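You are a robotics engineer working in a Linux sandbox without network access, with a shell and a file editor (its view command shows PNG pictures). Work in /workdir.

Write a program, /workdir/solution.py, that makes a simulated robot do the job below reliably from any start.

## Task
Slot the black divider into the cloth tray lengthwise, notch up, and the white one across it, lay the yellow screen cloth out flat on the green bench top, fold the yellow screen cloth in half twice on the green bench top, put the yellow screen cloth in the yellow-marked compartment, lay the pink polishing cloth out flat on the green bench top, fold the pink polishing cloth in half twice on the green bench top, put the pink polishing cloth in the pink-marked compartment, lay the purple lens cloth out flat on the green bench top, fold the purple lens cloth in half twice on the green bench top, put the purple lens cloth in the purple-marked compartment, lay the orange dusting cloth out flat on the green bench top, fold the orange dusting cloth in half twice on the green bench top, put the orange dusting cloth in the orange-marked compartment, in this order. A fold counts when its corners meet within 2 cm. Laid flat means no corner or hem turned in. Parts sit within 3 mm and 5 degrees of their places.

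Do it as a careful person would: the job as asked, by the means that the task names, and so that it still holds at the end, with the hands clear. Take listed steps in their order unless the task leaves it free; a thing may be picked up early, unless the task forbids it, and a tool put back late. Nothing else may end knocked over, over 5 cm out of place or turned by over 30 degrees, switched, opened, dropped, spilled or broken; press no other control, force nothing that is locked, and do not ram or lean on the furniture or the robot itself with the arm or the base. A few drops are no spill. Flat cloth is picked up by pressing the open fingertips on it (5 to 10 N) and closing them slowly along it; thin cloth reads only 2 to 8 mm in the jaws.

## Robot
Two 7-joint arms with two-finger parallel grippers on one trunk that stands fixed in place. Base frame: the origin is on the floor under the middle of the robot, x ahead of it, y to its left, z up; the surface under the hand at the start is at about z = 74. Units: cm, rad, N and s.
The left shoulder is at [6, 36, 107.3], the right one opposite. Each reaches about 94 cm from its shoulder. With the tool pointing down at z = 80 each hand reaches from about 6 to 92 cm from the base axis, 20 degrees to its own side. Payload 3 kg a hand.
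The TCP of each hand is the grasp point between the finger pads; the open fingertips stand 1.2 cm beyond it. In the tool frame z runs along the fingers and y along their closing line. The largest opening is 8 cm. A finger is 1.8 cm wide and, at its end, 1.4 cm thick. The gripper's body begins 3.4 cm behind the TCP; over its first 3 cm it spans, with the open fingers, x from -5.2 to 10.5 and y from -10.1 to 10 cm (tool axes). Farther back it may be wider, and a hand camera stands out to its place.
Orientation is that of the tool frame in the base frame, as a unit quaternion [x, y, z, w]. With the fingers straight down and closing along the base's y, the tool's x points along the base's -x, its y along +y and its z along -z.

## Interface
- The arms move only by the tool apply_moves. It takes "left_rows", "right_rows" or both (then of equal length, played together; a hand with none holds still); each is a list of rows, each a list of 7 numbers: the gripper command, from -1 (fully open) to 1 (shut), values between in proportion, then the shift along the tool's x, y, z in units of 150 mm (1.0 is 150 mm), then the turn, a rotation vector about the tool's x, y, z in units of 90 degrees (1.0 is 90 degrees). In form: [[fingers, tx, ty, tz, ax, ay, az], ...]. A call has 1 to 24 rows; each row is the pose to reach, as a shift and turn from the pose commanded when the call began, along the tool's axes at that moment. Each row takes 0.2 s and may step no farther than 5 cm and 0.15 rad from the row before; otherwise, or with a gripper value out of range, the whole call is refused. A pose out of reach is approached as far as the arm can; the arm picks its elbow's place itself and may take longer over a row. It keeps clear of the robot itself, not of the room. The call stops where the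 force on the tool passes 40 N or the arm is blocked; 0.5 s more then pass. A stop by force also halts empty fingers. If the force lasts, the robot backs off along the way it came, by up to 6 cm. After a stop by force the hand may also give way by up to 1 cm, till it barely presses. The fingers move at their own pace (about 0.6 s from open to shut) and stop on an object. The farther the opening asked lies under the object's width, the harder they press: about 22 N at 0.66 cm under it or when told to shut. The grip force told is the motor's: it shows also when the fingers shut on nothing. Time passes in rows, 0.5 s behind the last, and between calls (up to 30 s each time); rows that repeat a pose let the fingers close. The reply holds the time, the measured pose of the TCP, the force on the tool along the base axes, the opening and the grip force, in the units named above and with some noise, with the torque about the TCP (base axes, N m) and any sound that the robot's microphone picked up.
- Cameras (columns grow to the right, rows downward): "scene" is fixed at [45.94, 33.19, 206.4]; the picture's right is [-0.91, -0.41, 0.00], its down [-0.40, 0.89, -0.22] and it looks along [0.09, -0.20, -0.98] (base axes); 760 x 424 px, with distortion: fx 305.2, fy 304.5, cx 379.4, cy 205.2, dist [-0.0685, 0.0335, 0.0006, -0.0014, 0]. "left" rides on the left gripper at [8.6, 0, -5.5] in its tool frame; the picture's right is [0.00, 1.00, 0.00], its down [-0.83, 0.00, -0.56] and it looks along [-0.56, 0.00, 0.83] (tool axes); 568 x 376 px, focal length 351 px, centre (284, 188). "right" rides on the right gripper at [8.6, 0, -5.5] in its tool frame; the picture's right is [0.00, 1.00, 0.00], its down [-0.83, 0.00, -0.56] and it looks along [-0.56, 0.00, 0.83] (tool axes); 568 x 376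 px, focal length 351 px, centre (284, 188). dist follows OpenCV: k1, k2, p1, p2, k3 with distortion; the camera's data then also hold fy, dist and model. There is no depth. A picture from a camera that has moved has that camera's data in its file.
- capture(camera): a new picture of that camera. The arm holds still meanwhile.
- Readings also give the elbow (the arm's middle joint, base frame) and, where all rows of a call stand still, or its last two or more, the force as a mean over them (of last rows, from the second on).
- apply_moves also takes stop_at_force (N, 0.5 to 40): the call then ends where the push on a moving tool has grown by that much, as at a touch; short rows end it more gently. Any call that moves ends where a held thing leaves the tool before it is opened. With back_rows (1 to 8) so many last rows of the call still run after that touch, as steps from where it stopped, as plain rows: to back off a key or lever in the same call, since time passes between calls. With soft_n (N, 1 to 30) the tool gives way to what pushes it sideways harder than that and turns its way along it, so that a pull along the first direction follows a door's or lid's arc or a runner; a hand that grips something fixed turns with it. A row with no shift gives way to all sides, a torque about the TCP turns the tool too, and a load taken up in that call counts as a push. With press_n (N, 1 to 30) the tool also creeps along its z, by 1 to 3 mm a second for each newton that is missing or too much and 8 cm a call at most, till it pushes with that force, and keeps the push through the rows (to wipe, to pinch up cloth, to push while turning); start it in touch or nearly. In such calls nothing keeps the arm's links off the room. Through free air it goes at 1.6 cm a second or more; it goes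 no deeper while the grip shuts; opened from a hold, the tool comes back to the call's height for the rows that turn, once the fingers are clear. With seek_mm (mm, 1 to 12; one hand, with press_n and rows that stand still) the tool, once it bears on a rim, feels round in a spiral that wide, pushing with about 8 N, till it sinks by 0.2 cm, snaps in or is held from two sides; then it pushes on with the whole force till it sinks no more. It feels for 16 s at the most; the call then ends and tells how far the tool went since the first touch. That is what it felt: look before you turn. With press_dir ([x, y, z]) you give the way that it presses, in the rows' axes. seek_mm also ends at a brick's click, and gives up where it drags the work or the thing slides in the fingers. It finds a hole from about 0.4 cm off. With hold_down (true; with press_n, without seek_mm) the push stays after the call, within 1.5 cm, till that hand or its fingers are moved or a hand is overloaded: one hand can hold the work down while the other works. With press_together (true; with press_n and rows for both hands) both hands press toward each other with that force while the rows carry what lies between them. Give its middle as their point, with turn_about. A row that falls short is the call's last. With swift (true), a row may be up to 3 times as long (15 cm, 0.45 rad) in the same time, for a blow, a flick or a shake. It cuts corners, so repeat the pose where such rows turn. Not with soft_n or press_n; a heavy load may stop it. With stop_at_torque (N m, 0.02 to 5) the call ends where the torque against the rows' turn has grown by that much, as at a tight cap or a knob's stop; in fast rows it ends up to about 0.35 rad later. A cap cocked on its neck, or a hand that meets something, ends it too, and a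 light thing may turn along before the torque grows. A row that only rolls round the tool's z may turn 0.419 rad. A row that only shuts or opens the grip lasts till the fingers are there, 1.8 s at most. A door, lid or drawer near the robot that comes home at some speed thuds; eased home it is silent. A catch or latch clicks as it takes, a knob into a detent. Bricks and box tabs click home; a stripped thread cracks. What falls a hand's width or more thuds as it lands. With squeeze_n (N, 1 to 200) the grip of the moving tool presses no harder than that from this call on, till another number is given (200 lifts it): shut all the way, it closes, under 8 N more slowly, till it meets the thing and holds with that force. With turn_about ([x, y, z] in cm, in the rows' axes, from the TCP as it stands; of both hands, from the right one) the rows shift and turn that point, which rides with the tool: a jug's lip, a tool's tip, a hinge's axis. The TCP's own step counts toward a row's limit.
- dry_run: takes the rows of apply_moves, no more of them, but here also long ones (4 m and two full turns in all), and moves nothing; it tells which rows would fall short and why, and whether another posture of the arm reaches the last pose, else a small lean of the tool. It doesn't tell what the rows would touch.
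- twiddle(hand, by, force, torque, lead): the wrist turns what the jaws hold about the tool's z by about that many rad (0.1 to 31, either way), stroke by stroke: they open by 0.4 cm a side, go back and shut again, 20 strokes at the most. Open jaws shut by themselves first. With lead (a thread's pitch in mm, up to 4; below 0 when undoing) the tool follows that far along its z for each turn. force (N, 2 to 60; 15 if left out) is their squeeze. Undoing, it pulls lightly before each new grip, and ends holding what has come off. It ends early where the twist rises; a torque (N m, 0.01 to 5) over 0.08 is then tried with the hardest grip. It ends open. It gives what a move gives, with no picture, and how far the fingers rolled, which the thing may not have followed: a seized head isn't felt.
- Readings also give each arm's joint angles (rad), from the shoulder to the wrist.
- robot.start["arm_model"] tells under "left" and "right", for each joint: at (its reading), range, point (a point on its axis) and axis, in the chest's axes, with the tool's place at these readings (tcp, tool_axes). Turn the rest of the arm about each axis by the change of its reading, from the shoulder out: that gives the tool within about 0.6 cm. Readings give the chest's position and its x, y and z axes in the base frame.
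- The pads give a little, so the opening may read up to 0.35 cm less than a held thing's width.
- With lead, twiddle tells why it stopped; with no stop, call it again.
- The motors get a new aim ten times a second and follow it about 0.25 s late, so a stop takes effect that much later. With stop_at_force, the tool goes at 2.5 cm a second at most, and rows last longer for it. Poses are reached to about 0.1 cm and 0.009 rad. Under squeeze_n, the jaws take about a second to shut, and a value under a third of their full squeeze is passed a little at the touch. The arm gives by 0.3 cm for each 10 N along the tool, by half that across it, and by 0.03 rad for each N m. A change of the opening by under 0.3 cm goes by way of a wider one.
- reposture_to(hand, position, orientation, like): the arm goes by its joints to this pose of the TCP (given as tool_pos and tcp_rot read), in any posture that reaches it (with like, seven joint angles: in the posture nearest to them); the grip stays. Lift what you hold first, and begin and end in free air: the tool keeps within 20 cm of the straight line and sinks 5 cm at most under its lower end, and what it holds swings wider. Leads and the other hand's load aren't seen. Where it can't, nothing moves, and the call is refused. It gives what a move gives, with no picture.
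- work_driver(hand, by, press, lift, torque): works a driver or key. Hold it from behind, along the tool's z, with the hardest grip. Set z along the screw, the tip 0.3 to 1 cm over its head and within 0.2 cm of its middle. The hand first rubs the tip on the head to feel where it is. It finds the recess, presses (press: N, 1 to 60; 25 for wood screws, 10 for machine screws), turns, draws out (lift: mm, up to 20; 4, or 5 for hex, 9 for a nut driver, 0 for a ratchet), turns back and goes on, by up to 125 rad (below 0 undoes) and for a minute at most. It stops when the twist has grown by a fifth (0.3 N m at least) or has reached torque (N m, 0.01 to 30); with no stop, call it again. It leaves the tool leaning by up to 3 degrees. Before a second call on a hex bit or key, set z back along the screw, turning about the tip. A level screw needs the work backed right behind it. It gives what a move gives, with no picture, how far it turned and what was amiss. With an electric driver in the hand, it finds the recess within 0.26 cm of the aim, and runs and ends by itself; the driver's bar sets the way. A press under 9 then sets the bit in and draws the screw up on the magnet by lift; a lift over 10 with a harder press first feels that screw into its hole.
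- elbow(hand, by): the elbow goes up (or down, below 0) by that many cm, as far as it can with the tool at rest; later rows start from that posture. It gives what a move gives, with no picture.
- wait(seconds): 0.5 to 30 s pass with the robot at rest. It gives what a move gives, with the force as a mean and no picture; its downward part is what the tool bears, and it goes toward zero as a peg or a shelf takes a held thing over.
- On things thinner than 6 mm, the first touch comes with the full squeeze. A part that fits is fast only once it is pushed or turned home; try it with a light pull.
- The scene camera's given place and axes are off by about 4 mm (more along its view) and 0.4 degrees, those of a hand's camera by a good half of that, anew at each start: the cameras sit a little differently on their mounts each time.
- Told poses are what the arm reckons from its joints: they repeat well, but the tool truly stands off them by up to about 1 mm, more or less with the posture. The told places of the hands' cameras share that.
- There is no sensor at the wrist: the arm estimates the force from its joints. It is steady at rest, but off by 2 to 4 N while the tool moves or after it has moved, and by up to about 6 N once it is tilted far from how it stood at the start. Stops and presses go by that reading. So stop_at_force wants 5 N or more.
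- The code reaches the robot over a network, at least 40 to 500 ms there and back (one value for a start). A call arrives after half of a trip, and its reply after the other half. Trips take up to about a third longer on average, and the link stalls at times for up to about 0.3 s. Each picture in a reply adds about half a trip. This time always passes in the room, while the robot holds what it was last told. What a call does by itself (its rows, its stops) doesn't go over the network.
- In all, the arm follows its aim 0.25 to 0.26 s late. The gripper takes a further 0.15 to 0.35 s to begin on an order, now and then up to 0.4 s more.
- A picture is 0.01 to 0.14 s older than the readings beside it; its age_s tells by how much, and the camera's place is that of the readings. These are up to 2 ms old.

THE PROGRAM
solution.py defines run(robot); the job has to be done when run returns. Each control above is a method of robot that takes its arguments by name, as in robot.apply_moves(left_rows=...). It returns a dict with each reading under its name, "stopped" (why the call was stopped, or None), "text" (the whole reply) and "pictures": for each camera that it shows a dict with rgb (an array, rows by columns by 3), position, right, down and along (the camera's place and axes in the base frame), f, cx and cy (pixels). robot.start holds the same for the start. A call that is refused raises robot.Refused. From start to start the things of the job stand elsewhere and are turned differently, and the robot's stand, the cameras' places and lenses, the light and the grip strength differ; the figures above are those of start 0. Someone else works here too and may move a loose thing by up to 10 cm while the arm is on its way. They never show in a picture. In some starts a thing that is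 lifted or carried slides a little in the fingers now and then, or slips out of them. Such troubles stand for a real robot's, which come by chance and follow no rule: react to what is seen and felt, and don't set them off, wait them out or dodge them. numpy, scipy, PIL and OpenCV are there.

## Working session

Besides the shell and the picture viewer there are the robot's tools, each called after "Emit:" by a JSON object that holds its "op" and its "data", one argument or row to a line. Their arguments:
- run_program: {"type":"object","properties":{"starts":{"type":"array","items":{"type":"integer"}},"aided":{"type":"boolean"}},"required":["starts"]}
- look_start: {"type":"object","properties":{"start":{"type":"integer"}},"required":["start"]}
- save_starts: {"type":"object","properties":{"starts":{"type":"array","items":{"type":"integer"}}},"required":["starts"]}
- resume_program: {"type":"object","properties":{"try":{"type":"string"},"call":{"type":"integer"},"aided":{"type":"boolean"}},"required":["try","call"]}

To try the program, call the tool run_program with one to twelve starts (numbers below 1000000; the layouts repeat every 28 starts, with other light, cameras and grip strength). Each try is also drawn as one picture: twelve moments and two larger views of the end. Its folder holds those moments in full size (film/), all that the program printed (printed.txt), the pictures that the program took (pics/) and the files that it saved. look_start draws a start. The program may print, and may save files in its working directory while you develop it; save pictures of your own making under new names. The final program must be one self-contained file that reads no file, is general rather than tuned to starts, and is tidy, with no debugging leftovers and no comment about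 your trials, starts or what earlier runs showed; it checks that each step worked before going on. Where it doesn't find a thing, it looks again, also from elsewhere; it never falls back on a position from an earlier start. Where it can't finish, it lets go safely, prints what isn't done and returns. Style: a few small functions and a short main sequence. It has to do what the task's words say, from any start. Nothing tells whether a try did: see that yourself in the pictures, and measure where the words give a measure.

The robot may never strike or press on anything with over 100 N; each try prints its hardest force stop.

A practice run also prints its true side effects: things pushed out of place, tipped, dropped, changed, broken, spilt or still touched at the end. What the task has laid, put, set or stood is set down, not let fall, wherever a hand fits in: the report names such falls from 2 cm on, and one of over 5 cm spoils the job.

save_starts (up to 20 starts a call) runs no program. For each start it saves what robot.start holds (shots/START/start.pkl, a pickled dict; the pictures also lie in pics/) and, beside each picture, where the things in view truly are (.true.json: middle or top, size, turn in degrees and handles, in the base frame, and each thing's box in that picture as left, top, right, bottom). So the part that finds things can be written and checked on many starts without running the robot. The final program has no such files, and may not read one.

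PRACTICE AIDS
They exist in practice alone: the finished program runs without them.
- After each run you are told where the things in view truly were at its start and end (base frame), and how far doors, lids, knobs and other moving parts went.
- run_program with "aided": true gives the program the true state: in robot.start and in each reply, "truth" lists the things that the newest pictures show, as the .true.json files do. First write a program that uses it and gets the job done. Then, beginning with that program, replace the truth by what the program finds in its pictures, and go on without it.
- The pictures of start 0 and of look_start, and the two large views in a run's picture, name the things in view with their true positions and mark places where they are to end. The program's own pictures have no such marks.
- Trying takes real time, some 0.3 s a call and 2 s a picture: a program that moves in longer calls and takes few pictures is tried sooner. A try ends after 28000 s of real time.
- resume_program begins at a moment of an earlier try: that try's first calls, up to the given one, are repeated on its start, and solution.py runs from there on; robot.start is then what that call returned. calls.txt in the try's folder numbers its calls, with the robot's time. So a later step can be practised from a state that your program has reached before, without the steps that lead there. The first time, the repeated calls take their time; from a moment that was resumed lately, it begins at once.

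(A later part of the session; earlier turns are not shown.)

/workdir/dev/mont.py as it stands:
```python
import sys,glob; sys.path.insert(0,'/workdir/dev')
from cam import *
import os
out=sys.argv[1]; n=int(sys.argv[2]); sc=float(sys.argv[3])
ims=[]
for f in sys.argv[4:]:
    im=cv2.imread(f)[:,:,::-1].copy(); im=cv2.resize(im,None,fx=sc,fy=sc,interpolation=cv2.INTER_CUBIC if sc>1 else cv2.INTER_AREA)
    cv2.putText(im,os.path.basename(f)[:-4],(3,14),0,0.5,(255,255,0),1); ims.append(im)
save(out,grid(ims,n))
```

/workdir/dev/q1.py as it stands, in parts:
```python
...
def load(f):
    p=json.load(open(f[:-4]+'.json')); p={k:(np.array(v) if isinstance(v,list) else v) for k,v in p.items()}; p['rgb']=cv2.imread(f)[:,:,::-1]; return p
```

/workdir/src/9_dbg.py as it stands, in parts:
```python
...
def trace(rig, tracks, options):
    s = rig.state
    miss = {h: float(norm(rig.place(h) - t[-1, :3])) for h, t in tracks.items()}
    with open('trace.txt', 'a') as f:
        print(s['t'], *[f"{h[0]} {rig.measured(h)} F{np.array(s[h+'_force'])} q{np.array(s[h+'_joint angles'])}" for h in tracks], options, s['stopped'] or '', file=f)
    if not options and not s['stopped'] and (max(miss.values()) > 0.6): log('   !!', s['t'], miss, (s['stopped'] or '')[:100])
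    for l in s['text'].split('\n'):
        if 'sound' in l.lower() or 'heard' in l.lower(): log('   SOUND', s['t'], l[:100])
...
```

```bash
cd /workdir && cat > dev/stops.sh <<'E'
#!/bin/bash
# unexpected stops of a batch
cd /workdir; for d in runs/$1*; do grep -E "stopped" $d/trace.txt | grep -v "as much as was asked" | sed -E "s/ +/ /g; s/; the commanded.*//; s/stopped in //; s/^/${d#*start} /" | cut -c1-${2:-330}; done
E
bash dev/stops.sh 098; head -1 runs/098_start1{19,20,12,13}/trace.txt | cut -c1-260; python3 - <<'E'
import pickle,glob,numpy as np
for f in sorted(glob.glob('shots/*/start.pkl'))[:30]:
    s=pickle.load(open(f,'rb')); print(f.split('/')[1], np.round(s['left_tool_pos']), np.round(s['left_joint angles'][:3],2), np.round(s['left_elbow']), np.round(s['right_tool_pos']))
E
```

```text
112 124.4 r [ 73.22 -11.44 85.69 96.32 -0.17 -0.15 0. ] F[ 0. -0.8 2.5] q[ 0.06 0.81 0.37 1.48 -0.34 0.92 -1.15] l [ 43.88 37.92 106.19 -60.16 0.08 0.31 7.99] F[ 1.5 -1.6 -0.2] q[-0.21 -0.52 0.15 2.6 0.09 1.04 -1.17] {} row 2 (right hand): the held thing left the tool
112 412.3 r [ 50.07 0.04 125. 47.18 -0.05 -0.11 0.2 ] F[ 0.1 -0.2 0.3] q[ 0.68 0.04 0.01 1.56 -0. 1.54 -0.14] l [ 51.86 24.28 103.34 -101.48 63.48 -0.72 7.99] F[-1.2 -0.6 -0.2] q[ 1.58 -0.53 -1.59 2.33 0.62 1.13 -2.09] {} row 5 (left hand): the arm was blocked
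112 414.5 r [ 50.12 0.03 124.98 35.28 -0.03 -0.11 0.2 ] F[ 0.8 -0.3 -0.5] q[ 0.68 0.04 0.01 1.56 -0. 1.54 0.07] l [ 53.4 24.45 101.76 -101.97 66.27 -0.53 7.99] F[-1.6 -1.6 -1.4] q[ 1.73 -0.55 -1.76 2.27 0.65 1.15 -2.15] {} row 4 (left hand): the arm was blocked
112 415.8 r [ 49.98 -0.05 124.93 25.77 0.09 -0.14 0.2 ] F[ 1. 0.5 -2. ] q[ 0.67 0.04 0.01 1.57 -0. 1.54 0.24] l [ 54.69 24.43 100.48 -101.35 68.7 -0.8 7.99] F[-1.3 -0.2 0. ] q[ 1.81 -0.62 -1.84 2.23 0.63 1.14 -2.15] {} row 4 (left hand): the arm was blocked
112 417.8 r [ 50.04 0.05 124.9 24.01 0.22 -0.05 0.2 ] F[-1.3 0.1 -0.4] q[ 0.67 0.04 0.01 1.57 -0. 1.53 0.27] l [ 54.92 24.29 100.21 -102.48 68.73 0.27 7.99] F[-0.2 -1.7 -0.3] q[ 1.86 -0.58 -1.89 2.22 0.68 1.16 -2.19] {} row 3 (left hand): the arm was blocked (forearm on something outside)
112 431.1 r [ 50.02 -0.08 125.08 149.51 0.14 -0.08 0.2 ] F[-0.1 0.9 1.2] q[ 0.61 0.04 0.08 1.56 0. 1.54 -1.92] l [ 52.68 21.16 99.66 -102.58 75.48 0.6 5.99] F[-2.9 -1.7 -1.4] q[ 1.85 -0.64 -1.85 2.29 0.76 1.12 -2.25] {} row 4 (left hand): the arm was blocked
112 432.9 r [ 49.94 -0.05 125.02 147.37 0.06 -0.22 0.2 ] F[ 0.8 1.4 -0.9] q[ 0.61 0.03 0.08 1.57 0. 1.54 -1.89] l [ 52.02 20.3 99.51 -102.88 76.87 0.68 6.01] F[ 0.7 -1.1 -1. ] q[ 1.87 -0.61 -1.87 2.31 0.81 1.14 -2.29] {} row 3 (left hand): the arm was blocked
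112 434.1 r [ 49.95 -0.04 125.02 142.3 0.07 0.15 0.2 ] F[ 1.3 0.7 -0.2] q[ 0.61 0.04 0.08 1.56 -0. 1.55 -1.79] l [ 50.32 18.18 98.96 -103.77 81.21 1.22 5.99] F[-1.2 -1.4 -2.6] q[ 1.88 -0.67 -1.86 2.36 0.86 1.11 -2.34] {} row 3 (left hand): the arm was blocked
112 436.0 r [ 49.92 0.06 124.94 140.99 0.11 0.04 0.2 ] F[ 0.2 2.1 -1.1] q[ 0.61 0.04 0.08 1.56 -0. 1.54 -1.77] l [ 50.05 17.83 98.83 -103.1 81.97 0.84 5.99] F[-1.8 -0.9 -2.5] q[ 1.92 -0.62 -1.89 2.36 0.92 1.15 -2.38] {} row 2 (left hand): the arm was blocked (forearm on something outside)
112 534.7 l [ 50.14 24.03 111.82 -95.08 50.5 0.52 7.97] F[ 0.4 -1.2 -1.9] q[ 1.16 -0.61 -1.06 2.4 0.42 1.02 -1.7 ] r [ 50. -3.96 122.55 78.52 27.99 0.44 0.2 ] F[-0.2 0.8 -1. ] q[ 0.14 -0.26 0.34 2.05 0.54 1.08 -1.08] {} row 11 (left hand): the arm was blocked
112 536.3 l [ 50.09 24.07 106.87 -99.8 57.35 -0. 7.97] F[ 1.6 -3. 0.6] q[ 1.34 -0.61 -1.3 2.4 0.49 1.04 -1.9 ] r [ 50. -1.12 124.41 64.59 7.66 0.31 0.2 ] F[ 1.1 -1.9 -1.2] q[ 0.1 -0.08 0.52 1.74 0.11 1.36 -0.52] {} row 5 (left hand): the arm was blocked
112 537.4 l [ 50.04 24. 106.4 -100.43 57.83 -0.08 7.97] F[ 0.8 -1.8 -1.1] q[ 1.37 -0.61 -1.33 2.4 0.49 1.05 -1.92] r [ 49.98 -0.88 124.53 63.28 6.16 0.38 0.2 ] F[-0.1 1.1 0.4] q[ 0.11 -0.06 0.53 1.7 0.08 1.4 -0.48] {} row 2 (left hand): the arm was blocked
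112 539.1 l [ 49.99 23.97 105.81 -100.72 58.53 -0.14 7.97] F[ 0.4 -0.5 -2.6] q[ 1.37 -0.56 -1.35 2.4 0.54 1.07 -1.98] r [ 49.97 -0.68 124.76 62.15 3.93 0.31 0.2 ] F[-0.7 0.1 -0.1] q[ 0.11 -0.02 0.55 1.66 0.04 1.45 -0.43] {} row 1 (left hand): the arm was blocked (forearm on something outside)
112 543.4 r [ 50.06 -0.02 124.92 49.8 0.05 0.1 0.2 ] F[0.1 1.5 0.7] q[ 0.5 0.04 0.19 1.56 -0.01 1.54 -0.18] l [ 51.43 24.1 103.63 -102.6 62.76 0.08 7.97] F[-0.3 -1.4 -0.5] q[ 1.55 -0.59 -1.55 2.34 0.55 1.09 -2.05] {} row 5 (left hand): the arm was blocked
112 544.6 r [ 50.01 -0.05 124.96 47.28 0.2 0.16 0.2 ] F[0.1 1.3 1.4] q[ 0.5 0.04 0.19 1.56 -0.01 1.54 -0.13] l [ 51.79 24.14 103.31 -102.62 62.9 0.11 7.97] F[-0.7 -2.1 -1.6] q[ 1.58 -0.59 -1.58 2.33 0.55 1.09 -2.05] {} row 3 (left hand): the arm was blocked (forearm on something outside)
112 546.4 r [ 50.04 0.08 124.96 45.54 0.3 0.12 0.2 ] F[0.8 1. 0.5] q[ 0.5 0.04 0.19 1.57 -0. 1.53 -0.1 ] l [ 52. 24.36 102.98 -102.27 62.88 -0.02 7.97] F[-0.6 -1.6 -1.3] q[ 1.59 -0.54 -1.61 2.32 0.6 1.12 -2.09] {} row 2 (left hand): the arm was blocked (forearm on something outside)
112 548.6 r [ 50.02 0.07 124.94 35.89 0.22 -0.07 0.2 ] F[-0.9 0.3 -0.2] q[ 0.5 0.04 0.19 1.57 -0.01 1.54 0.07] l [ 53.31 24.42 101.74 -102.41 65.8 -0.09 7.97] F[-1.1 -0.9 -0.3] q[ 1.72 -0.56 -1.74 2.27 0.63 1.14 -2.14] {} row 4 (left hand): the arm was blocked
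112 549.9 r [ 50.01 0.04 124.92 29.43 0.22 -0.06 0.22] F[1. 0.7 0.5] q[ 0.5 0.04 0.19 1.57 -0.01 1.53 0.18] l [ 54.24 24.31 101.02 -102.43 67.91 -0.15 7.97] F[ 1.3 -0.4 0. ] q[ 1.78 -0.61 -1.8 2.24 0.62 1.14 -2.14] {} row 3 (left hand): the arm was blocked
112 551.4 l [ 54.19 24.5 101.12 -103.15 67.72 -0.07 7.97] F[ 0.7 0.6 -2.5] q[ 1.78 -0.61 -1.8 2.24 0.61 1.15 -2.14] {} row 5 (left hand): the arm was blocked (forearm on something outside)
112 553.2 l [ 54.17 24.94 101.11 -103.3 67.43 -0.1 7.97] F[-2.2 0.3 -2.5] q[ 1.81 -0.56 -1.84 2.23 0.65 1.19 -2.17] {} row 2 (left hand): the arm was blocked (forearm on something outside)
112 555.5 l [ 55.13 28.58 101.22 -103.61 67.47 -0.09 7.97] F[-0.6 -2.6 -2.8] q[ 1.83 -0.54 -1.94 2.16 0.63 1.28 -2.19] {} row 3 (left hand): the arm was blocked (forearm on something outside)
112 556.6 l [ 55.88 31.45 101.14 -102.81 67.54 -0.13 7.97] F[-0.2 -3.9 -0.3] q[ 1.82 -0.57 -1.97 2.11 0.58 1.32 -2.19] {} row 3 (left hand): the arm was blocked (forearm on something outside)
112 786.3 l [ 53.79 19.66 75.61 -85.78 -0.13 5.36 1.48] F[ 0.6 -0.4 -0.9] q[ 0.47 0.52 -0.12 2.38 0.1 0.16 -1.22] r [55.38 -2.13 75.65 93.39 -0.4 -5.42 1.69] F[-1.4 1.7 0.1] q[ 0.49 0.67 0.09 2.04 -0.3 0.38 -0.79] {} row 11 (left hand): the held thing left the tool
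112 957.2 l [ 57.76 13.66 75.62 -95.03 0.01 5.27 1.46] F[ 0.9 0. -1. ] q[ 0.38 0.61 0.02 2.18 -0.14 0.27 -1.13] r [55.68 -8.12 75.69 85.29 -0.1 -5.36 1.67] F[-0.1 1.1 -0.3] q[ 0.51 0.62 -0. 2.15 -0.17 0.3 -0.82] {} row 12 (left hand): the held thing left the tool
114 502.7 l [47.95 12.04 75.37 0. -0. 0. 2.52] F[-0.3 0.3 2.6] q[ 0.25 0.51 0.21 2.39 -0.38 0.27 0.8 ] {} row 9 (left hand): the force on the tool passed its limit at 40 N (the readings are from after the stop)
116 472.5 l [ 46.85 17. 75.47 -90.65 2.92 0.18 0.35] F[-0.3 -0.7 0.4] q[ 0.64 0.45 -0.12 2.5 0.52 0.19 -1.57] r [46.93 -4.25 75.73 89.12 3.16 -0.38 0.37] F[1.1 0.6 0.3] q[ 0.54 0.53 0.1 2.31 -0.04 0.26 -0.9 ] {} row 21 (right hand): the held thing left the tool
119 3.4 r [ 43.57 -31.89 112.95 7.11 -20.77 0.02 8. ] F[-0.1 0.9 -1. ] q[-0.02 -0.32 0.12 2.22 0.02 1.61 -0.04] l [ 43.51 32.55 105.8 -51.54 0.1 -0.46 8. ] F[0.8 0.1 0.8] q[ 0.42 -0.54 -0.31 2.61 -0.17 1.06 -0.66] {} row 8 (left hand): the arm was blocked (forearm on something outside)
119 4.7 r [ 42.7 -30.56 114.72 8.75 -24.44 -0.22 8. ] F[ 0.7 0.1 -0.1] q[-0. -0.31 0.14 2.15 0.02 1.72 -0.04] l [ 43.86 37.42 105.91 -59.33 0.37 -0.19 8. ] F[-0.1 0.4 -0.6] q[ 0.39 -0.55 -0.41 2.6 -0.23 1.06 -0.89] {} row 2 (left hand): the arm was blocked (forearm on something outside)
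119 324.0 l [ 50.05 19.55 115.91 -89.96 45. -0.11 7.97] F[ 2. -1.3 -1.3] q[ 0.71 -0.41 -0.54 2.35 0.65 1.08 -1.67] r [ 49.97 -6.45 119.85 89.73 45.33 0.03 0.2 ] F[-1.3 0.8 1.3] q[ 0.32 -0.28 0.07 2.2 0.88 1.06 -1.57] {} row 8 (left hand): the arm was blocked
119 821.6 l [ 45.2 29.86 106.91 -69.27 -7.95 -0.2 8. ] F[ 1.5 -0.8 -1.8] q[ 0.63 -0.45 -0.4 2.48 -0.3 1.18 -0.8 ] r [ 43.75 -55.32 103.17 56.05 0.01 0.51 8. ] F[ 0.2 -0.9 -1.1] q[-0.11 -0.34 -0.35 2.52 -0.14 0.96 -1.34] {} row 14 (left hand): the arm was blocked (forearm on something outside)
119 823.8 l [ 44.63 32.48 106.16 -66.42 -5.98 -0.49 8. ] F[ 1.2 0.5 -0.4] q[ 0.52 -0.47 -0.37 2.53 -0.27 1.14 -0.84] r [ 43.88 -56.88 104.3 57.74 0.01 0.26 8. ] F[ 0.7 1.3 -0.9] q[-0.12 -0.33 -0.37 2.48 -0.14 0.98 -1.4 ] {} row 2 (left hand): the arm was blocked
119 825.0 l [ 44.36 34.74 105.98 -63.77 -3.45 -0.53 8. ] F[ 1. -0.3 -0.7] q[ 0.49 -0.51 -0.41 2.56 -0.27 1.11 -0.85] r [ 43.98 -58.35 105.12 59.08 0.13 0.46 8. ] F[ 0. 0.2 -1. ] q[-0.12 -0.32 -0.39 2.44 -0.14 1.01 -1.45] {} row 2 (left hand): the arm was blocked
119 825.9 l [ 44.36 34.94 105.95 -63.41 -3.42 -0.36 8. ] F[ 0.8 -1.8 -0.6] q[ 0.48 -0.51 -0.41 2.57 -0.27 1.11 -0.85] r [ 44.01 -58.51 105.21 59.08 0.13 0.46 8. ] F[-0.5 -0.8 -0.9] q[-0.12 -0.32 -0.4 2.44 -0.14 1.01 -1.45] {} row 1 (left hand): the arm was blocked
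119 827.6 l [ 44.26 35.28 105.84 -63.35 -3.41 -0.36 8. ] F[ 1.8 -0.8 -1.1] q[ 0.41 -0.5 -0.35 2.57 -0.24 1.1 -0.88] r [ 44.04 -58.62 105.38 59.49 -0.18 0.37 8. ] F[ 2.1 -0.8 -1.9] q[-0.12 -0.32 -0.4 2.43 -0.14 1.01 -1.46] {} row 1 (left hand): the arm was blocked
120 2.9 r [ 45.4 -32.1 111.68 6.93 -19.03 -0.23 7.99] F[ 1.8 0.7 -2.1] q[ 0.01 -0.28 0.09 2.21 0.01 1.54 -0.04] l [ 43.29 30.42 106.46 -47.39 0.09 -0.21 7.99] F[-1.4 0.3 0.7] q[ 0.45 -0.54 -0.28 2.6 -0.16 1.07 -0.55] {} row 8 (left hand): the arm was blocked (forearm on something outside)
120 4.2 r [ 43.44 -30.98 113.81 7.94 -22.56 -0.05 7.99] F[2.2 0.2 0.4] q[ 0.02 -0.3 0.1 2.17 0.02 1.66 -0.03] l [ 43.76 35.42 106.07 -56.21 0.11 -0.46 7.99] F[-0.6 1. -0.1] q[ 0.42 -0.55 -0.39 2.6 -0.22 1.07 -0.79] {} row 2 (left hand): the arm was blocked
120 6.0 r [ 43.24 -30.87 114.02 8.28 -23.26 -0.17 7.99] F[ 1.5 0.7 -1.5] q[ 0.02 -0.3 0.1 2.17 0.02 1.68 -0.03] l [ 43.79 36.11 106.02 -56.82 0.02 -0.51 7.99] F[ 0.4 1.3 -0.8] q[ 0.35 -0.54 -0.34 2.6 -0.19 1.07 -0.84] {} row 1 (left hand): the arm was blocked
120 364.4 l [ 53.44 15.86 75.64 -81.06 -0.04 5.7 1.67] F[-0.7 0.7 0.5] q[ 0.47 0.53 -0.07 2.35 -0.1 0.18 -0.9 ] r [56.94 -5.8 75.69 98.99 -0.35 -5.42 1.7 ] F[0. 1.5 0.4] q[ 0.44 0.66 0.08 2.07 -0.26 0.34 -0.99] {} row 11 (right hand): the held thing left the tool
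120 435.7 l [ 44.98 30.36 106.86 -67.89 -8.01 -0.42 7.99] F[-0.5 0.5 -0.2] q[ 0.61 -0.45 -0.39 2.49 -0.29 1.19 -0.79] r [ 43.81 -55.62 103.46 56.46 0.2 -0.11 7.96] F[ 1.3 0.4 -1.4] q[-0.1 -0.35 -0.37 2.52 -0.15 0.95 -1.35] {} row 14 (left hand): the arm was blocked (forearm on something outside)
120 437.6 l [ 44.68 32.57 106.41 -65.48 -5.86 -0.22 7.99] F[ 1.5 1.2 -0.2] q[ 0.51 -0.48 -0.35 2.53 -0.27 1.14 -0.83] r [ 43.92 -56.85 104.3 57.33 0.2 -0.11 7.99] F[ 1.7 -1. -2.9] q[-0.1 -0.34 -0.39 2.48 -0.15 0.98 -1.39] {} row 2 (left hand): the arm was blocked
120 439.5 l [ 44.32 35.51 106.21 -62.84 -2.91 -0.3 7.99] F[-0.3 1.1 -0.3] q[ 0.4 -0.51 -0.35 2.57 -0.23 1.1 -0.89] r [ 44.03 -58.5 105.24 58.82 0.26 -0.01 7.99] F[ 2.1 1.1 -3.2] q[-0.1 -0.32 -0.41 2.44 -0.15 1. -1.45] {} row 2 (left hand): the arm was blocked
120 681.8 l [ 41.42 13.13 103.21 -80.83 3. -0.16 0. ] F[-0.9 -0.1 -1. ] q[ 0.72 -0.35 -0.15 2.56 -0.02 0.9 -0.83] r [ 45.13 -9.75 103.21 99.33 3.24 -0.1 0.24] F[ 0.9 -0.9 -2.3] q[ 0.09 -0.22 0.47 2.4 0.19 0.92 -1.29] {'stop_at_force': 5} row 15 (left hand): the held thing left the tool
120 701.4 l [ 44.11 44.82 106.09 -59.75 -0.04 -0.16 4.39] F[0.1 0.2 0.5] q[ 0.27 -0.52 -0.47 2.56 -0.26 1.07 -1.06] r [ 39.9 -1.4 101.98 90.16 0.16 -0.16 4.28] F[ 1.4 0.3 -1. ] q[ 0.31 -0.14 0.48 2.35 0.08 0.91 -0.84] {} row 8 (left hand): the force on the tool passed its limit at 40 N (the readings are from after the stop)
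121 412.6 l [ 43.56 19.81 75.65 -73.72 0.14 6.12 1.71] F[ 0.7 -0.6 1.9] q[ 0.71 0.41 -0.19 2.67 0.34 -0.01 -1.08] r [ 49.54 -1.37 75.62 106.29 0.04 -6.56 1.71] F[ 0.6 -1.7 0.7] q[ 0.59 0.59 0.05 2.21 -0.29 0.24 -0.94] {} row 11 (right hand): the held thing left the tool
122 575.9 l [ 51.19 27.08 75.65 -79.03 0.08 6.75 1.62] F[-0.3 1.2 0.5] q[ 0.27 0.46 -0.08 2.54 -0.16 0.04 -1.03] r [ 55.23 5.56 75.65 100.9 0.26 -6.62 1.73] F[-0.2 -0.6 1.4] q[ 0.64 0.75 0.06 1.88 -0.23 0.42 -0.87] {} row 12 (left hand): the held thing left the tool
122 619.3 l [ 56.97 20.72 75.61 -93.49 -0.04 6.49 1.62] F[-0.9 0.6 2.6] q[ 0.13 0.56 0.11 2.29 -0.41 0.2 -1.01] r [55.56 -0.72 75.67 86.36 0.28 -6.24 1.43] F[ 1.5 -1.6 -1.2] q[ 0.6 0.68 0.02 2.01 -0.2 0.37 -0.71] {} row 11 (left hand): the held thing left the tool
==> runs/098_start119/trace.txt <==
3.4 r [ 43.57 -31.89 112.95   7.11 -20.77   0.02   8.  ] F[-0.1  0.9 -1. ] q[-0.02 -0.32  0.12  2.22  0.02  1.61 -0.04] l [ 43.51  32.55 105.8  -51.54   0.1   -0.46   8.  ] F[0.8 0.1 0.8] q[ 0.42 -0.54 -0.31  2.61 -0.17  1.06 -0.66] {} stopped in row 8 (left h

==> runs/098_start120/trace.txt <==
2.9 r [ 45.4  -32.1  111.68   6.93 -19.03  -0.23   7.99] F[ 1.8  0.7 -2.1] q[ 0.01 -0.28  0.09  2.21  0.01  1.54 -0.04] l [ 43.29  30.42 106.46 -47.39   0.09  -0.21   7.99] F[-1.4  0.3  0.7] q[ 0.45 -0.54 -0.28  2.6  -0.16  1.07 -0.55] {} stopped in row 8 (lef

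==> runs/098_start112/trace.txt <==
3.0 r [ 42.64 -30.35 114.79   8.83 -25.03   0.08   7.99] F[-0.5  1.9  0.5] q[ 0.05 -0.3   0.09  2.15  0.02  1.73 -0.02] l [ 44.11  37.92 106.01 -59.84   0.06  -0.1    7.99] F[ 0.3  0.1 -3.5] q[ 0.2  -0.52 -0.24  2.6  -0.13  1.05 -0.99] {} 

==> runs/098_start113/trace.txt <==
2.4 r [ 42.59 -30.35 114.87   8.64 -24.91  -0.2    8.  ] F[ 0.1  1.5 -0.5] q[ 0.14 -0.3   0.01  2.15  0.    1.73  0.  ] l [ 43.9   38.04 105.95 -60.26   0.31  -0.08   8.  ] F[ 0.4  0.1 -0.8] q[ 0.29 -0.53 -0.33  2.6  -0.18  1.06 -0.95] {} 
0 [ 50.  11. 100.] [ 0.37 -0.03  0.13] [ 12.  32. 139.] [ 48. -32. 100.]
1 [64. 16. 99.] [0.24 0.28 0.09] [ 22.  31. 135.] [ 63. -29. 105.]
10 [ 61.  20. 101.] [0.2  0.14 0.1 ] [ 18.  33. 138.] [ 59. -19. 104.]
11 [ 59.  15. 109.] [0.31 0.04 0.07] [ 15.  32. 138.] [ 50. -21. 105.]
12 [ 52.  15. 100.] [ 0.35 -0.03  0.08] [ 13.  33. 139.] [ 47. -24. 100.]
13 [ 51.  21. 106.] [ 0.22 -0.21  0.1 ] [  7.  35. 140.] [ 60. -33. 104.]
14 [ 57.  18. 106.] [ 0.27 -0.01  0.08] [ 14.  33. 139.] [ 48. -23. 106.]
15 [53. 23. 99.] [ 0.19 -0.06  0.09] [ 12.  34. 139.] [ 59. -28. 103.]
16 [ 48.   5. 100.] [0.5  0.02 0.13] [ 13.  31. 139.] [ 44. -35.  98.]
17 [ 67.  16. 103.] [0.22 0.32 0.1 ] [ 23.  31. 135.] [ 44. -28. 105.]
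18 [63. 21. 98.] [0.18 0.23 0.08] [ 21.  33. 136.] [ 56. -32. 109.]
19 [ 60.  18. 102.] [0.21 0.1  0.12] [ 17.  33. 138.] [ 54. -28. 102.]
2 [ 49.  19. 101.] [ 0.26 -0.18  0.11] [  8.  34. 140.] [ 62. -30. 104.]
20 [52. 13. 98.] [0.36 0.   0.1 ] [ 13.  32. 139.] [ 57. -32. 107.]
21 [ 41.   4. 106.] [ 0.61 -0.2   0.14] [  7.  34. 140.] [ 52. -40. 103.]
22 [68. 14. 98.] [0.25 0.42 0.1 ] [ 26.  30. 133.] [ 57. -29. 103.]
23 [ 54.  29. 101.] [ 0.07 -0.09  0.08] [ 11.  35. 139.] [ 64. -29.  99.]
24 [51. 12. 98.] [0.39 0.01 0.1 ] [ 14.  32. 139.] [ 48. -25. 101.]
25 [ 67.  15. 104.] [0.26 0.32 0.08] [ 23.  31. 135.] [ 51. -31. 108.]
26 [51. 11. 98.] [0.37 0.01 0.13] [ 13.  32. 139.] [ 44. -27. 100.]
27 [ 50.  31. 100.] [ 0.04 -0.2   0.08] [  8.  35. 140.] [ 56. -21. 104.]
3 [53. 12. 98.] [0.38 0.04 0.09] [ 15.  32. 139.] [ 60. -27. 105.]
4 [59. 16. 98.] [0.29 0.17 0.08] [ 19.  31. 137.] [ 51. -31. 106.]
5 [ 63.  26. 106.] [0.1  0.11 0.07] [ 17.  34. 138.] [ 61. -27. 105.]
6 [ 59.  22. 103.] [0.18 0.05 0.09] [ 15.  34. 139.] [ 51. -25.  98.]
7 [ 48.   5. 103.] [ 0.56 -0.03  0.07] [ 12.  32. 139.] [ 47. -39. 104.]
8 [ 65.  15. 102.] [0.26 0.28 0.09] [ 22.  31. 135.] [ 52. -34. 102.]
9 [ 62.  18. 102.] [0.2  0.16 0.11] [ 19.  32. 137.] [ 60. -26. 104.]
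```

```bash
cd /workdir && cat > dev/tr.py <<'E'
import re,glob,numpy as np
def trace(d):
    for l in open(d+'/trace.txt'):
        t=float(l.split()[0]); o=dict(t=t,line=l)
        for h,p,f,q in re.findall(r'([lr]) \[([^\]]*)\] F\[([^\]]*)\] q\[([^\]]*)\]',l):
            o[h]=[np.array(x.split(),float) for x in (p,f,q)]
        yield o
E
python3 - <<'E'
import sys; sys.path.insert(0,'dev')
from tr import *
np.set_printoptions(precision=2,suppress=True,linewidth=200)
import collections
B=collections.defaultdict(list)
for d in sorted(glob.glob('runs/098*')):
    for o in trace(d):
        if 'l' in o:
            p,f,q=o['l']
            if q[1]<-0.25 and q[0]>0.15: B[tuple(np.round(p[:5]/[8,8,8,20,20]).astype(int))].append(np.r_[p[:5],q[:3]])
for k,v in sorted(B.items(),key=lambda kv:-len(kv[1]))[:22]:
    v=np.array(v); print(len(v),v[:,:5].mean(0).round(),'q1',np.percentile(v[:,5],[0,50,100]),'q2',v[:,6].min())
for o in trace('runs/098_start112'):
    if 505<o['t']<536 and 'l' in o: print(o['t'],o['l'][0].round(),o['l'][2])
E
```

```text
36 [ 44.  38. 106. -60.   0.] q1 [0.17 0.28 0.42] q2 -0.56
24 [ 44.  38. 106. -60.   0.] q1 [0.16 0.24 0.46] q2 -0.56
18 [ 42.  24. 103. -76.   3.] q1 [0.21 0.33 0.73] q2 -0.6
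11 [  55.   24.  101. -102.   68.] q1 [1.72 1.81 1.86] q2 -0.62
11 [ 50.   7. 116. -90.  45.] q1 [0.17 0.63 0.73] q2 -0.26
10 [  51.   24.  105. -102.   61.] q1 [1.33 1.42 1.59] q2 -0.61
8 [ 50.   6. 116. -90.  45.] q1 [0.32 0.91 1.36] q2 -0.42
8 [ 45.  17. 103. -80.   3.] q1 [0.27 0.38 0.7 ] q2 -0.34
8 [ 40.  16. 103. -79.   3.] q1 [0.36 0.67 0.72] q2 -0.61
8 [ 45.  33. 106. -65.  -5.] q1 [0.4  0.5  0.63] q2 -0.51
7 [ 41.  23. 103. -67.   3.] q1 [0.29 0.33 0.58] q2 -0.58
5 [ 50.   6. 116. -90.  45.] q1 [0.62 0.8  0.84] q2 -0.28
4 [ 50.   6. 116. -90.  45.] q1 [0.34 0.58 0.76] q2 -0.27
4 [  55.   24.  101. -102.   70.] q1 [1.86 1.86 1.86] q2 -0.6
4 [ 45.  24. 103. -84.   3.] q1 [0.24 0.26 0.44] q2 -0.43
3 [  53.   22.  100. -103.   74.] q1 [1.85 1.87 1.89] q2 -0.64
3 [  50.   18.   99. -103.   83.] q1 [1.88 1.92 1.92] q2 -0.67
3 [ 42.  29. 103. -82.   3.] q1 [0.2  0.23 0.25] q2 -0.53
2 [ 45.  15. 103. -99.   3.] q1 [0.54 0.55 0.56] q2 -0.27
2 [  56.   30.  101. -103.   68.] q1 [1.82 1.83 1.83] q2 -0.57
2 [ 36.  10. 103. -18.   3.] q1 [0.69 0.69 0.7 ] q2 -0.43
2 [ 36.  23. 103. -99.   3.] q1 [0.3  0.31 0.32] q2 -0.67
505.1 [  50.   -0.  125. -113.    0.   -0.    0.] [ 0.89  0.04 -0.21  1.56  0.01  1.54 -1.3 ]
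508.1 [ 50.   0. 125. -68.  -0.   0.   0.] [ 0.88  0.04 -0.2   1.57  0.    1.54 -0.5 ]
511.3 [ 50.   0. 125. -23.  -0.   0.   0.] [ 0.87  0.04 -0.19  1.56  0.01  1.55  0.28]
516.9 [ 50.  -0. 125.  62.  -0.   0.   0.] [ 0.86  0.04 -0.18  1.56  0.01  1.54  1.76]
531.0 [ 50.   6. 116. -89.  45.  -0.   0.] [ 1.36 -0.42 -0.85  2.31  0.53  0.77 -1.38]
534.7 [ 50.  24. 112. -95.  50.   1.   8.] [ 1.16 -0.61 -1.06  2.4   0.42  1.02 -1.7 ]
```

```bash
cd /workdir && cat > dev/fk.py <<'E'
import pickle,numpy as np
from scipy.spatial.transform import Rotation as R
S=pickle.load(open('/workdir/shots/0/start.pkl','rb'))
def fk(hand,q):
    m=S['arm_model'][hand]; J=m['joints'] if 'joints' in m else m
    P=np.array([j['point'] for j in J]+[m['tcp']],float); A=np.array([j['axis'] for j in J],float)
    for i,j in enumerate(J):
        r=R.from_rotvec(A[i]*(q[i]-j['at'])); P[i+1:]=P[i]+r.apply(P[i+1:]-P[i])
        if i<6: A[i+1:]=r.apply(A[i+1:])
    return P+[0,0,107.3]
E
python3 - <<'E'
import sys; sys.path.insert(0,'dev')
from tr import *; from fk import *
np.set_printoptions(precision=1,suppress=True,linewidth=200)
for d in sorted(glob.glob('runs/098*')+glob.glob('runs/046*')):
    for o in trace(d):
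        if 'l' in o and 'forearm' in o['line']: P=fk('left',o['l'][2]); print(d[-12:],o['t'],P[1],P[3],P[5])
E
```

```text
Traceback (most recent call last):
  File "<stdin>", line 6, in <module>
  File "/workdir/dev/fk.py", line 6, in fk
    P=np.array([j['point'] for j in J]+[m['tcp']],float); A=np.array([j['axis'] for j in J],float)
                ~^^^^^^^^^
TypeError: string indices must be integers, not 'str'
```

```bash
cd /workdir && python3 -c "
import pickle
S=pickle.load(open('shots/0/start.pkl','rb')); print(str(S['arm_model']['left'])[:900])"; ls dev | tr '\n' ' '
```

```text
{'at': [0.37437, -0.02775, 0.13299, 2.30087, 0.00454, 0.86935, 0.50492], 'range': [[-2.86234, 2.86234], [-1.72788, 1.72788], [-2.86234, 2.86234], [0.10472, 3.03687], [-2.86234, 2.86234], [-0.57596, 3.12414], [-3.64774, 2.07694]], 'point': [[6.0, 36.0, 0.0], [6.0, 36.0, 0.0], [5.19, 36.32, 31.59], [12.39, 32.31, 31.81], [42.7, 15.54, 13.29], [42.7, 15.54, 13.29], [50.39, 11.3, 2.58]], 'axis': [[0.0, 0.0, -1.0], [0.3656, 0.9308, 0.0], [0.0258, -0.0101, -0.9996], [0.4858, 0.874, 0.0037], [-0.6682, 0.3687, 0.6462], [0.4833, 0.8755, 0.0002], [0.001, -0.0008, 1.0]], 'slides': [False, False, False, False, False, False, False], 'tcp': [50.38, 11.31, -7.42], 'tool_axes': [[-1.0, -0.0005, 0.001], [-0.0005, 1.0, 0.0008], [-0.001, 0.0008, -1.0]]}
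base0.py both.sh build.sh cam.py cl0.py cl1.py cl2.py clear.py cloth_tow.py e1.py e2.py e3.py e4.py e5.py ed.py f2.py fk.py grid.sh kin.py last.sh lastn.sh m1.py m2.py m3.py m4.py mks.py mock.py mont.py old_tray.py q1.py r10.py r11.py r12.py r13.py r14.py r15.py r16.py r17.py r18.py r19.py r2.py r3.py r4.py r5.py r6.py r7.py r8.py r9.py setup32.py setup57.py setupR.py showclose.py showcorn.py showhang.py showrec.py src_old stops.sh sum.sh t1.py t9.py tab.json tr.py trial.py two.sh v.sh vis0.py x.py x3.py zoom.py 
```

```bash
cd /workdir && cat > dev/fk.py <<'E'
import pickle,numpy as np
from scipy.spatial.transform import Rotation as R
S=pickle.load(open('/workdir/shots/0/start.pkl','rb'))
def fk(hand,q):
    m=S['arm_model'][hand]
    P=np.array(m['point']+[m['tcp']],float); A=np.array(m['axis'],float)
    for i in range(7):
        r=R.from_rotvec(A[i]*(q[i]-m['at'][i])); P[i+1:]=P[i]+r.apply(P[i+1:]-P[i])
        if i<6: A[i+1:]=r.apply(A[i+1:])
    return P+[0,0,107.3]
E
python3 - <<'E'
import sys; sys.path.insert(0,'dev')
from tr import *; from fk import *
np.set_printoptions(precision=1,suppress=True,linewidth=200)
for d in sorted(glob.glob('runs/098*')+glob.glob('runs/046*')):
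    last=-99; mn=[]
    for o in trace(d):
        if 'l' in o:
            P=fk('left',o['l'][2]); mn.append(P[3])
            if 'forearm' in o['line'] and o['t']>last+10: print(d[-12:],o['t'],P[3],P[5]); last=o['t']
    mn=np.array(mn); print('   ',d[-12:],'min x',mn[mn[:,0].argmin()],'max y',mn[mn[:,1].argmax()], 'min y',mn[mn[:,1].argmin()])
E
cat runs/098_start1{19,20,12,13}/pics/000_scene.json 2>/dev/null | head -5; ls runs/098_start119 runs/098_start119/film | head -30
```

```text
    /046_start32 min x [ -2.3  40.4 138.6] max y [ -0.5  44.2 138.2] min y [ 15.8  20.1 134.1]
/046_start38 115.6 [ 16.9  61.6 124.3] [ 43.4  32.7 126.3]
    /046_start38 min x [ -2.3  42.3 138.2] max y [ 16.9  61.6 124.3] min y [ 18.4  21.6 133.8]
    /046_start50 min x [ -3.6  39.3 138.3] max y [  0.6  45.8 138. ] min y [ 15.9  20.7 134.4]
/046_start57 525.7 [  5.3  53.8 134.7] [ 41.3  39.  129.5]
/046_start57 1037.8 [ 19.4  52.5 132. ] [ 52.   43.3 112.2]
/046_start57 1054.9 [ 21.4  52.8 130.7] [ 51.8  39.9 109.4]
    /046_start57 min x [ -2.3  43.  138.1] max y [ 19.3  53.9 131.2] min y [ 20.2  16.5 129.3]
/046_start61 583.8 [  9.5  52.2 135.4] [ 44.4  41.1 121.3]
/046_start61 597.3 [ 18.3  52.3 132.8] [ 51.7  45.9 113. ]
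    /046_start61 min x [ -8.6  24.7 134.2] max y [ 16.2  53.6 132.8] min y [  5.6   9.  125.7]
/046_start68 675.0 [ 20.3  52.5 131.6] [ 51.1  41.  110.2]
    /046_start68 min x [ -3.4  38.9 138.4] max y [ 22.4  54.2 128.8] min y [ 22.6  19.4 130. ]
098_start112 417.8 [ 19.1  52.4 132.3] [ 51.5  43.  112.3]
098_start112 436.0 [ 20.4  52.5 131.5] [ 48.3  38.  108.1]
098_start112 539.1 [ 10.8  52.5 135. ] [ 45.1  41.1 119.5]
098_start112 551.4 [ 17.9  53.5 132.1] [ 50.8  43.1 113.3]
    098_start112 min x [ -5.5  28.8 137. ] max y [ 20.1  54.  130.6] min y [  6.1   8.6 125.1]
    098_start113 min x [ -5.8  30.2 137.2] max y [ -1.9  44.  138. ] min y [ 19.   20.3 132.8]
    098_start114 min x [ -7.9  23.5 134. ] max y [ -1.8  44.  138. ] min y [ 21.2   9.6 119. ]
    098_start115 min x [ -8.7  25.5 134.5] max y [ -2.1  43.5 138. ] min y [ 18.8  20.8 133.2]
    098_start116 min x [ -2.6  41.5 138.3] max y [  1.3  43.6 138.7] min y [ 23.3   9.4 114.9]
    098_start117 min x [ -2.3  40.4 138.6] max y [ -2.3  41.6 138.4] min y [ 15.9  20.2 134.1]
    098_start118 min x [ -5.6  29.1 137. ] max y [ 25.9  53.8 126.1] min y [ 17.6  20.1 133.4]
098_start119 3.4 [ -1.7  42.2 138.4] [ 35.1  34.7 126.6]
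098_start119 821.6 [  2.3  42.7 139.1] [ 38.3  31.  128.4]
    098_start119 min x [ -6.2  33.1 137.5] max y [  4.1  43.2 139.1] min y [ 22.3  17.3 128.5]
098_start120 2.9 [ -1.5  42.2 138.5] [ 34.9  32.8 127.2]
098_start120 435.7 [  2.2  42.5 139.1] [ 38.1  31.2 128.1]
    098_start120 min x [ -7.   33.  137.1] max y [ -1.9  42.9 138.2] min y [ 23.1  18.  128.5]
    098_start121 min x [ -2.4  40.2 138.6] max y [  5.4  54.5 134.2] min y [ 15.9  20.3 134.2]
    098_start122 min x [ -7.8  15.5 128.6] max y [  0.7  48.7 136.9] min y [  6.3   9.1 125.8]
    098_start123 min x [ -2.6  41.5 138.3] max y [ -2.6  41.5 138.3] min y [ 16.7  20.2 133.8]
{"position": [47.25, 29.01, 206.97], "right": [-0.9555, -0.295, 0.0], "down": [-0.2852, 0.9237, -0.2558], "along": [0.0755, -0.2444, -0.9667], "f": 311.3, "cx": 379.4, "cy": 205.2, "fy": 310.5, "dist": [-0.0685, 0.0335, 0.0006, -0.0014, 0], "model": "radial", "age_s": 0.077}{"position": [45.97, 37.21, 204.14], "right": [-0.9693, -0.2458, 0.0], "down": [-0.2333, 0.9201, -0.3147], "along": [0.0774, -0.305, -0.9492], "f": 312.0, "cx": 379.4, "cy": 205.2, "fy": 311.3, "dist": [-0.0685, 0.0335, 0.0006, -0.0014, 0], "model": "radial", "age_s": 0.099}{"position": [73.0, 30.22, 207.48], "right": [-0.8861, 0.4635, 0.0], "down": [0.4484, 0.8573, -0.253], "along": [-0.1173, -0.2242, -0.9675], "f": 366.0, "cx": 379.4, "cy": 205.2, "fy": 365.1, "dist": [-0.0685, 0.0335, 0.0006, -0.0014, 0], "model": "radial", "age_s": 0.112}{"position": [90.89, 36.1, 202.55], "right": [-0.7256, 0.6881, 0.0], "down": [0.6468, 0.6821, -0.3413], "along": [-0.2348, -0.2477, -0.94], "f": 415.7, "cx": 379.4, "cy": 205.2, "fy": 414.7, "dist": [-0.0685, 0.0335, 0.0006, -0.0014, 0], "model": "radial", "age_s": 0.029}runs/098_start119:
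calls.txt
film
film.png
log.txt
pics
printed.txt
rec.pkl
solution.py
trace.txt
views.pkl

runs/098_start119/film:
00_0s.png
01_39s.png
02_68s.png
03_107s.png
04_154s.png
05_192s.png
06_272s.png
07_339s.png
08_477s.png
09_668s.png
10_742s.png
11_828s.png
```

```bash
cd /workdir && python3 dev/mont.py view/a.png 2 0.8 runs/098_start119/film/06_272s.png runs/098_start119/pics/000_scene.png; grep -h -o '"name": "[^"]*"' shots/*/pics/*scene.true.json | sort | uniq -c
```

```text
     28 "name": "black divider"
      3 "name": "black test plug"
     28 "name": "cloth tray"
     28 "name": "divider stand"
     27 "name": "green bench top"
     28 "name": "orange dusting cloth"
     27 "name": "orange-marked compartment"
     28 "name": "pink polishing cloth"
     28 "name": "pink-marked compartment"
     28 "name": "purple lens cloth"
     22 "name": "purple-marked compartment"
     28 "name": "white divider"
     28 "name": "yellow screen cloth"
     28 "name": "yellow-marked compartment"
```

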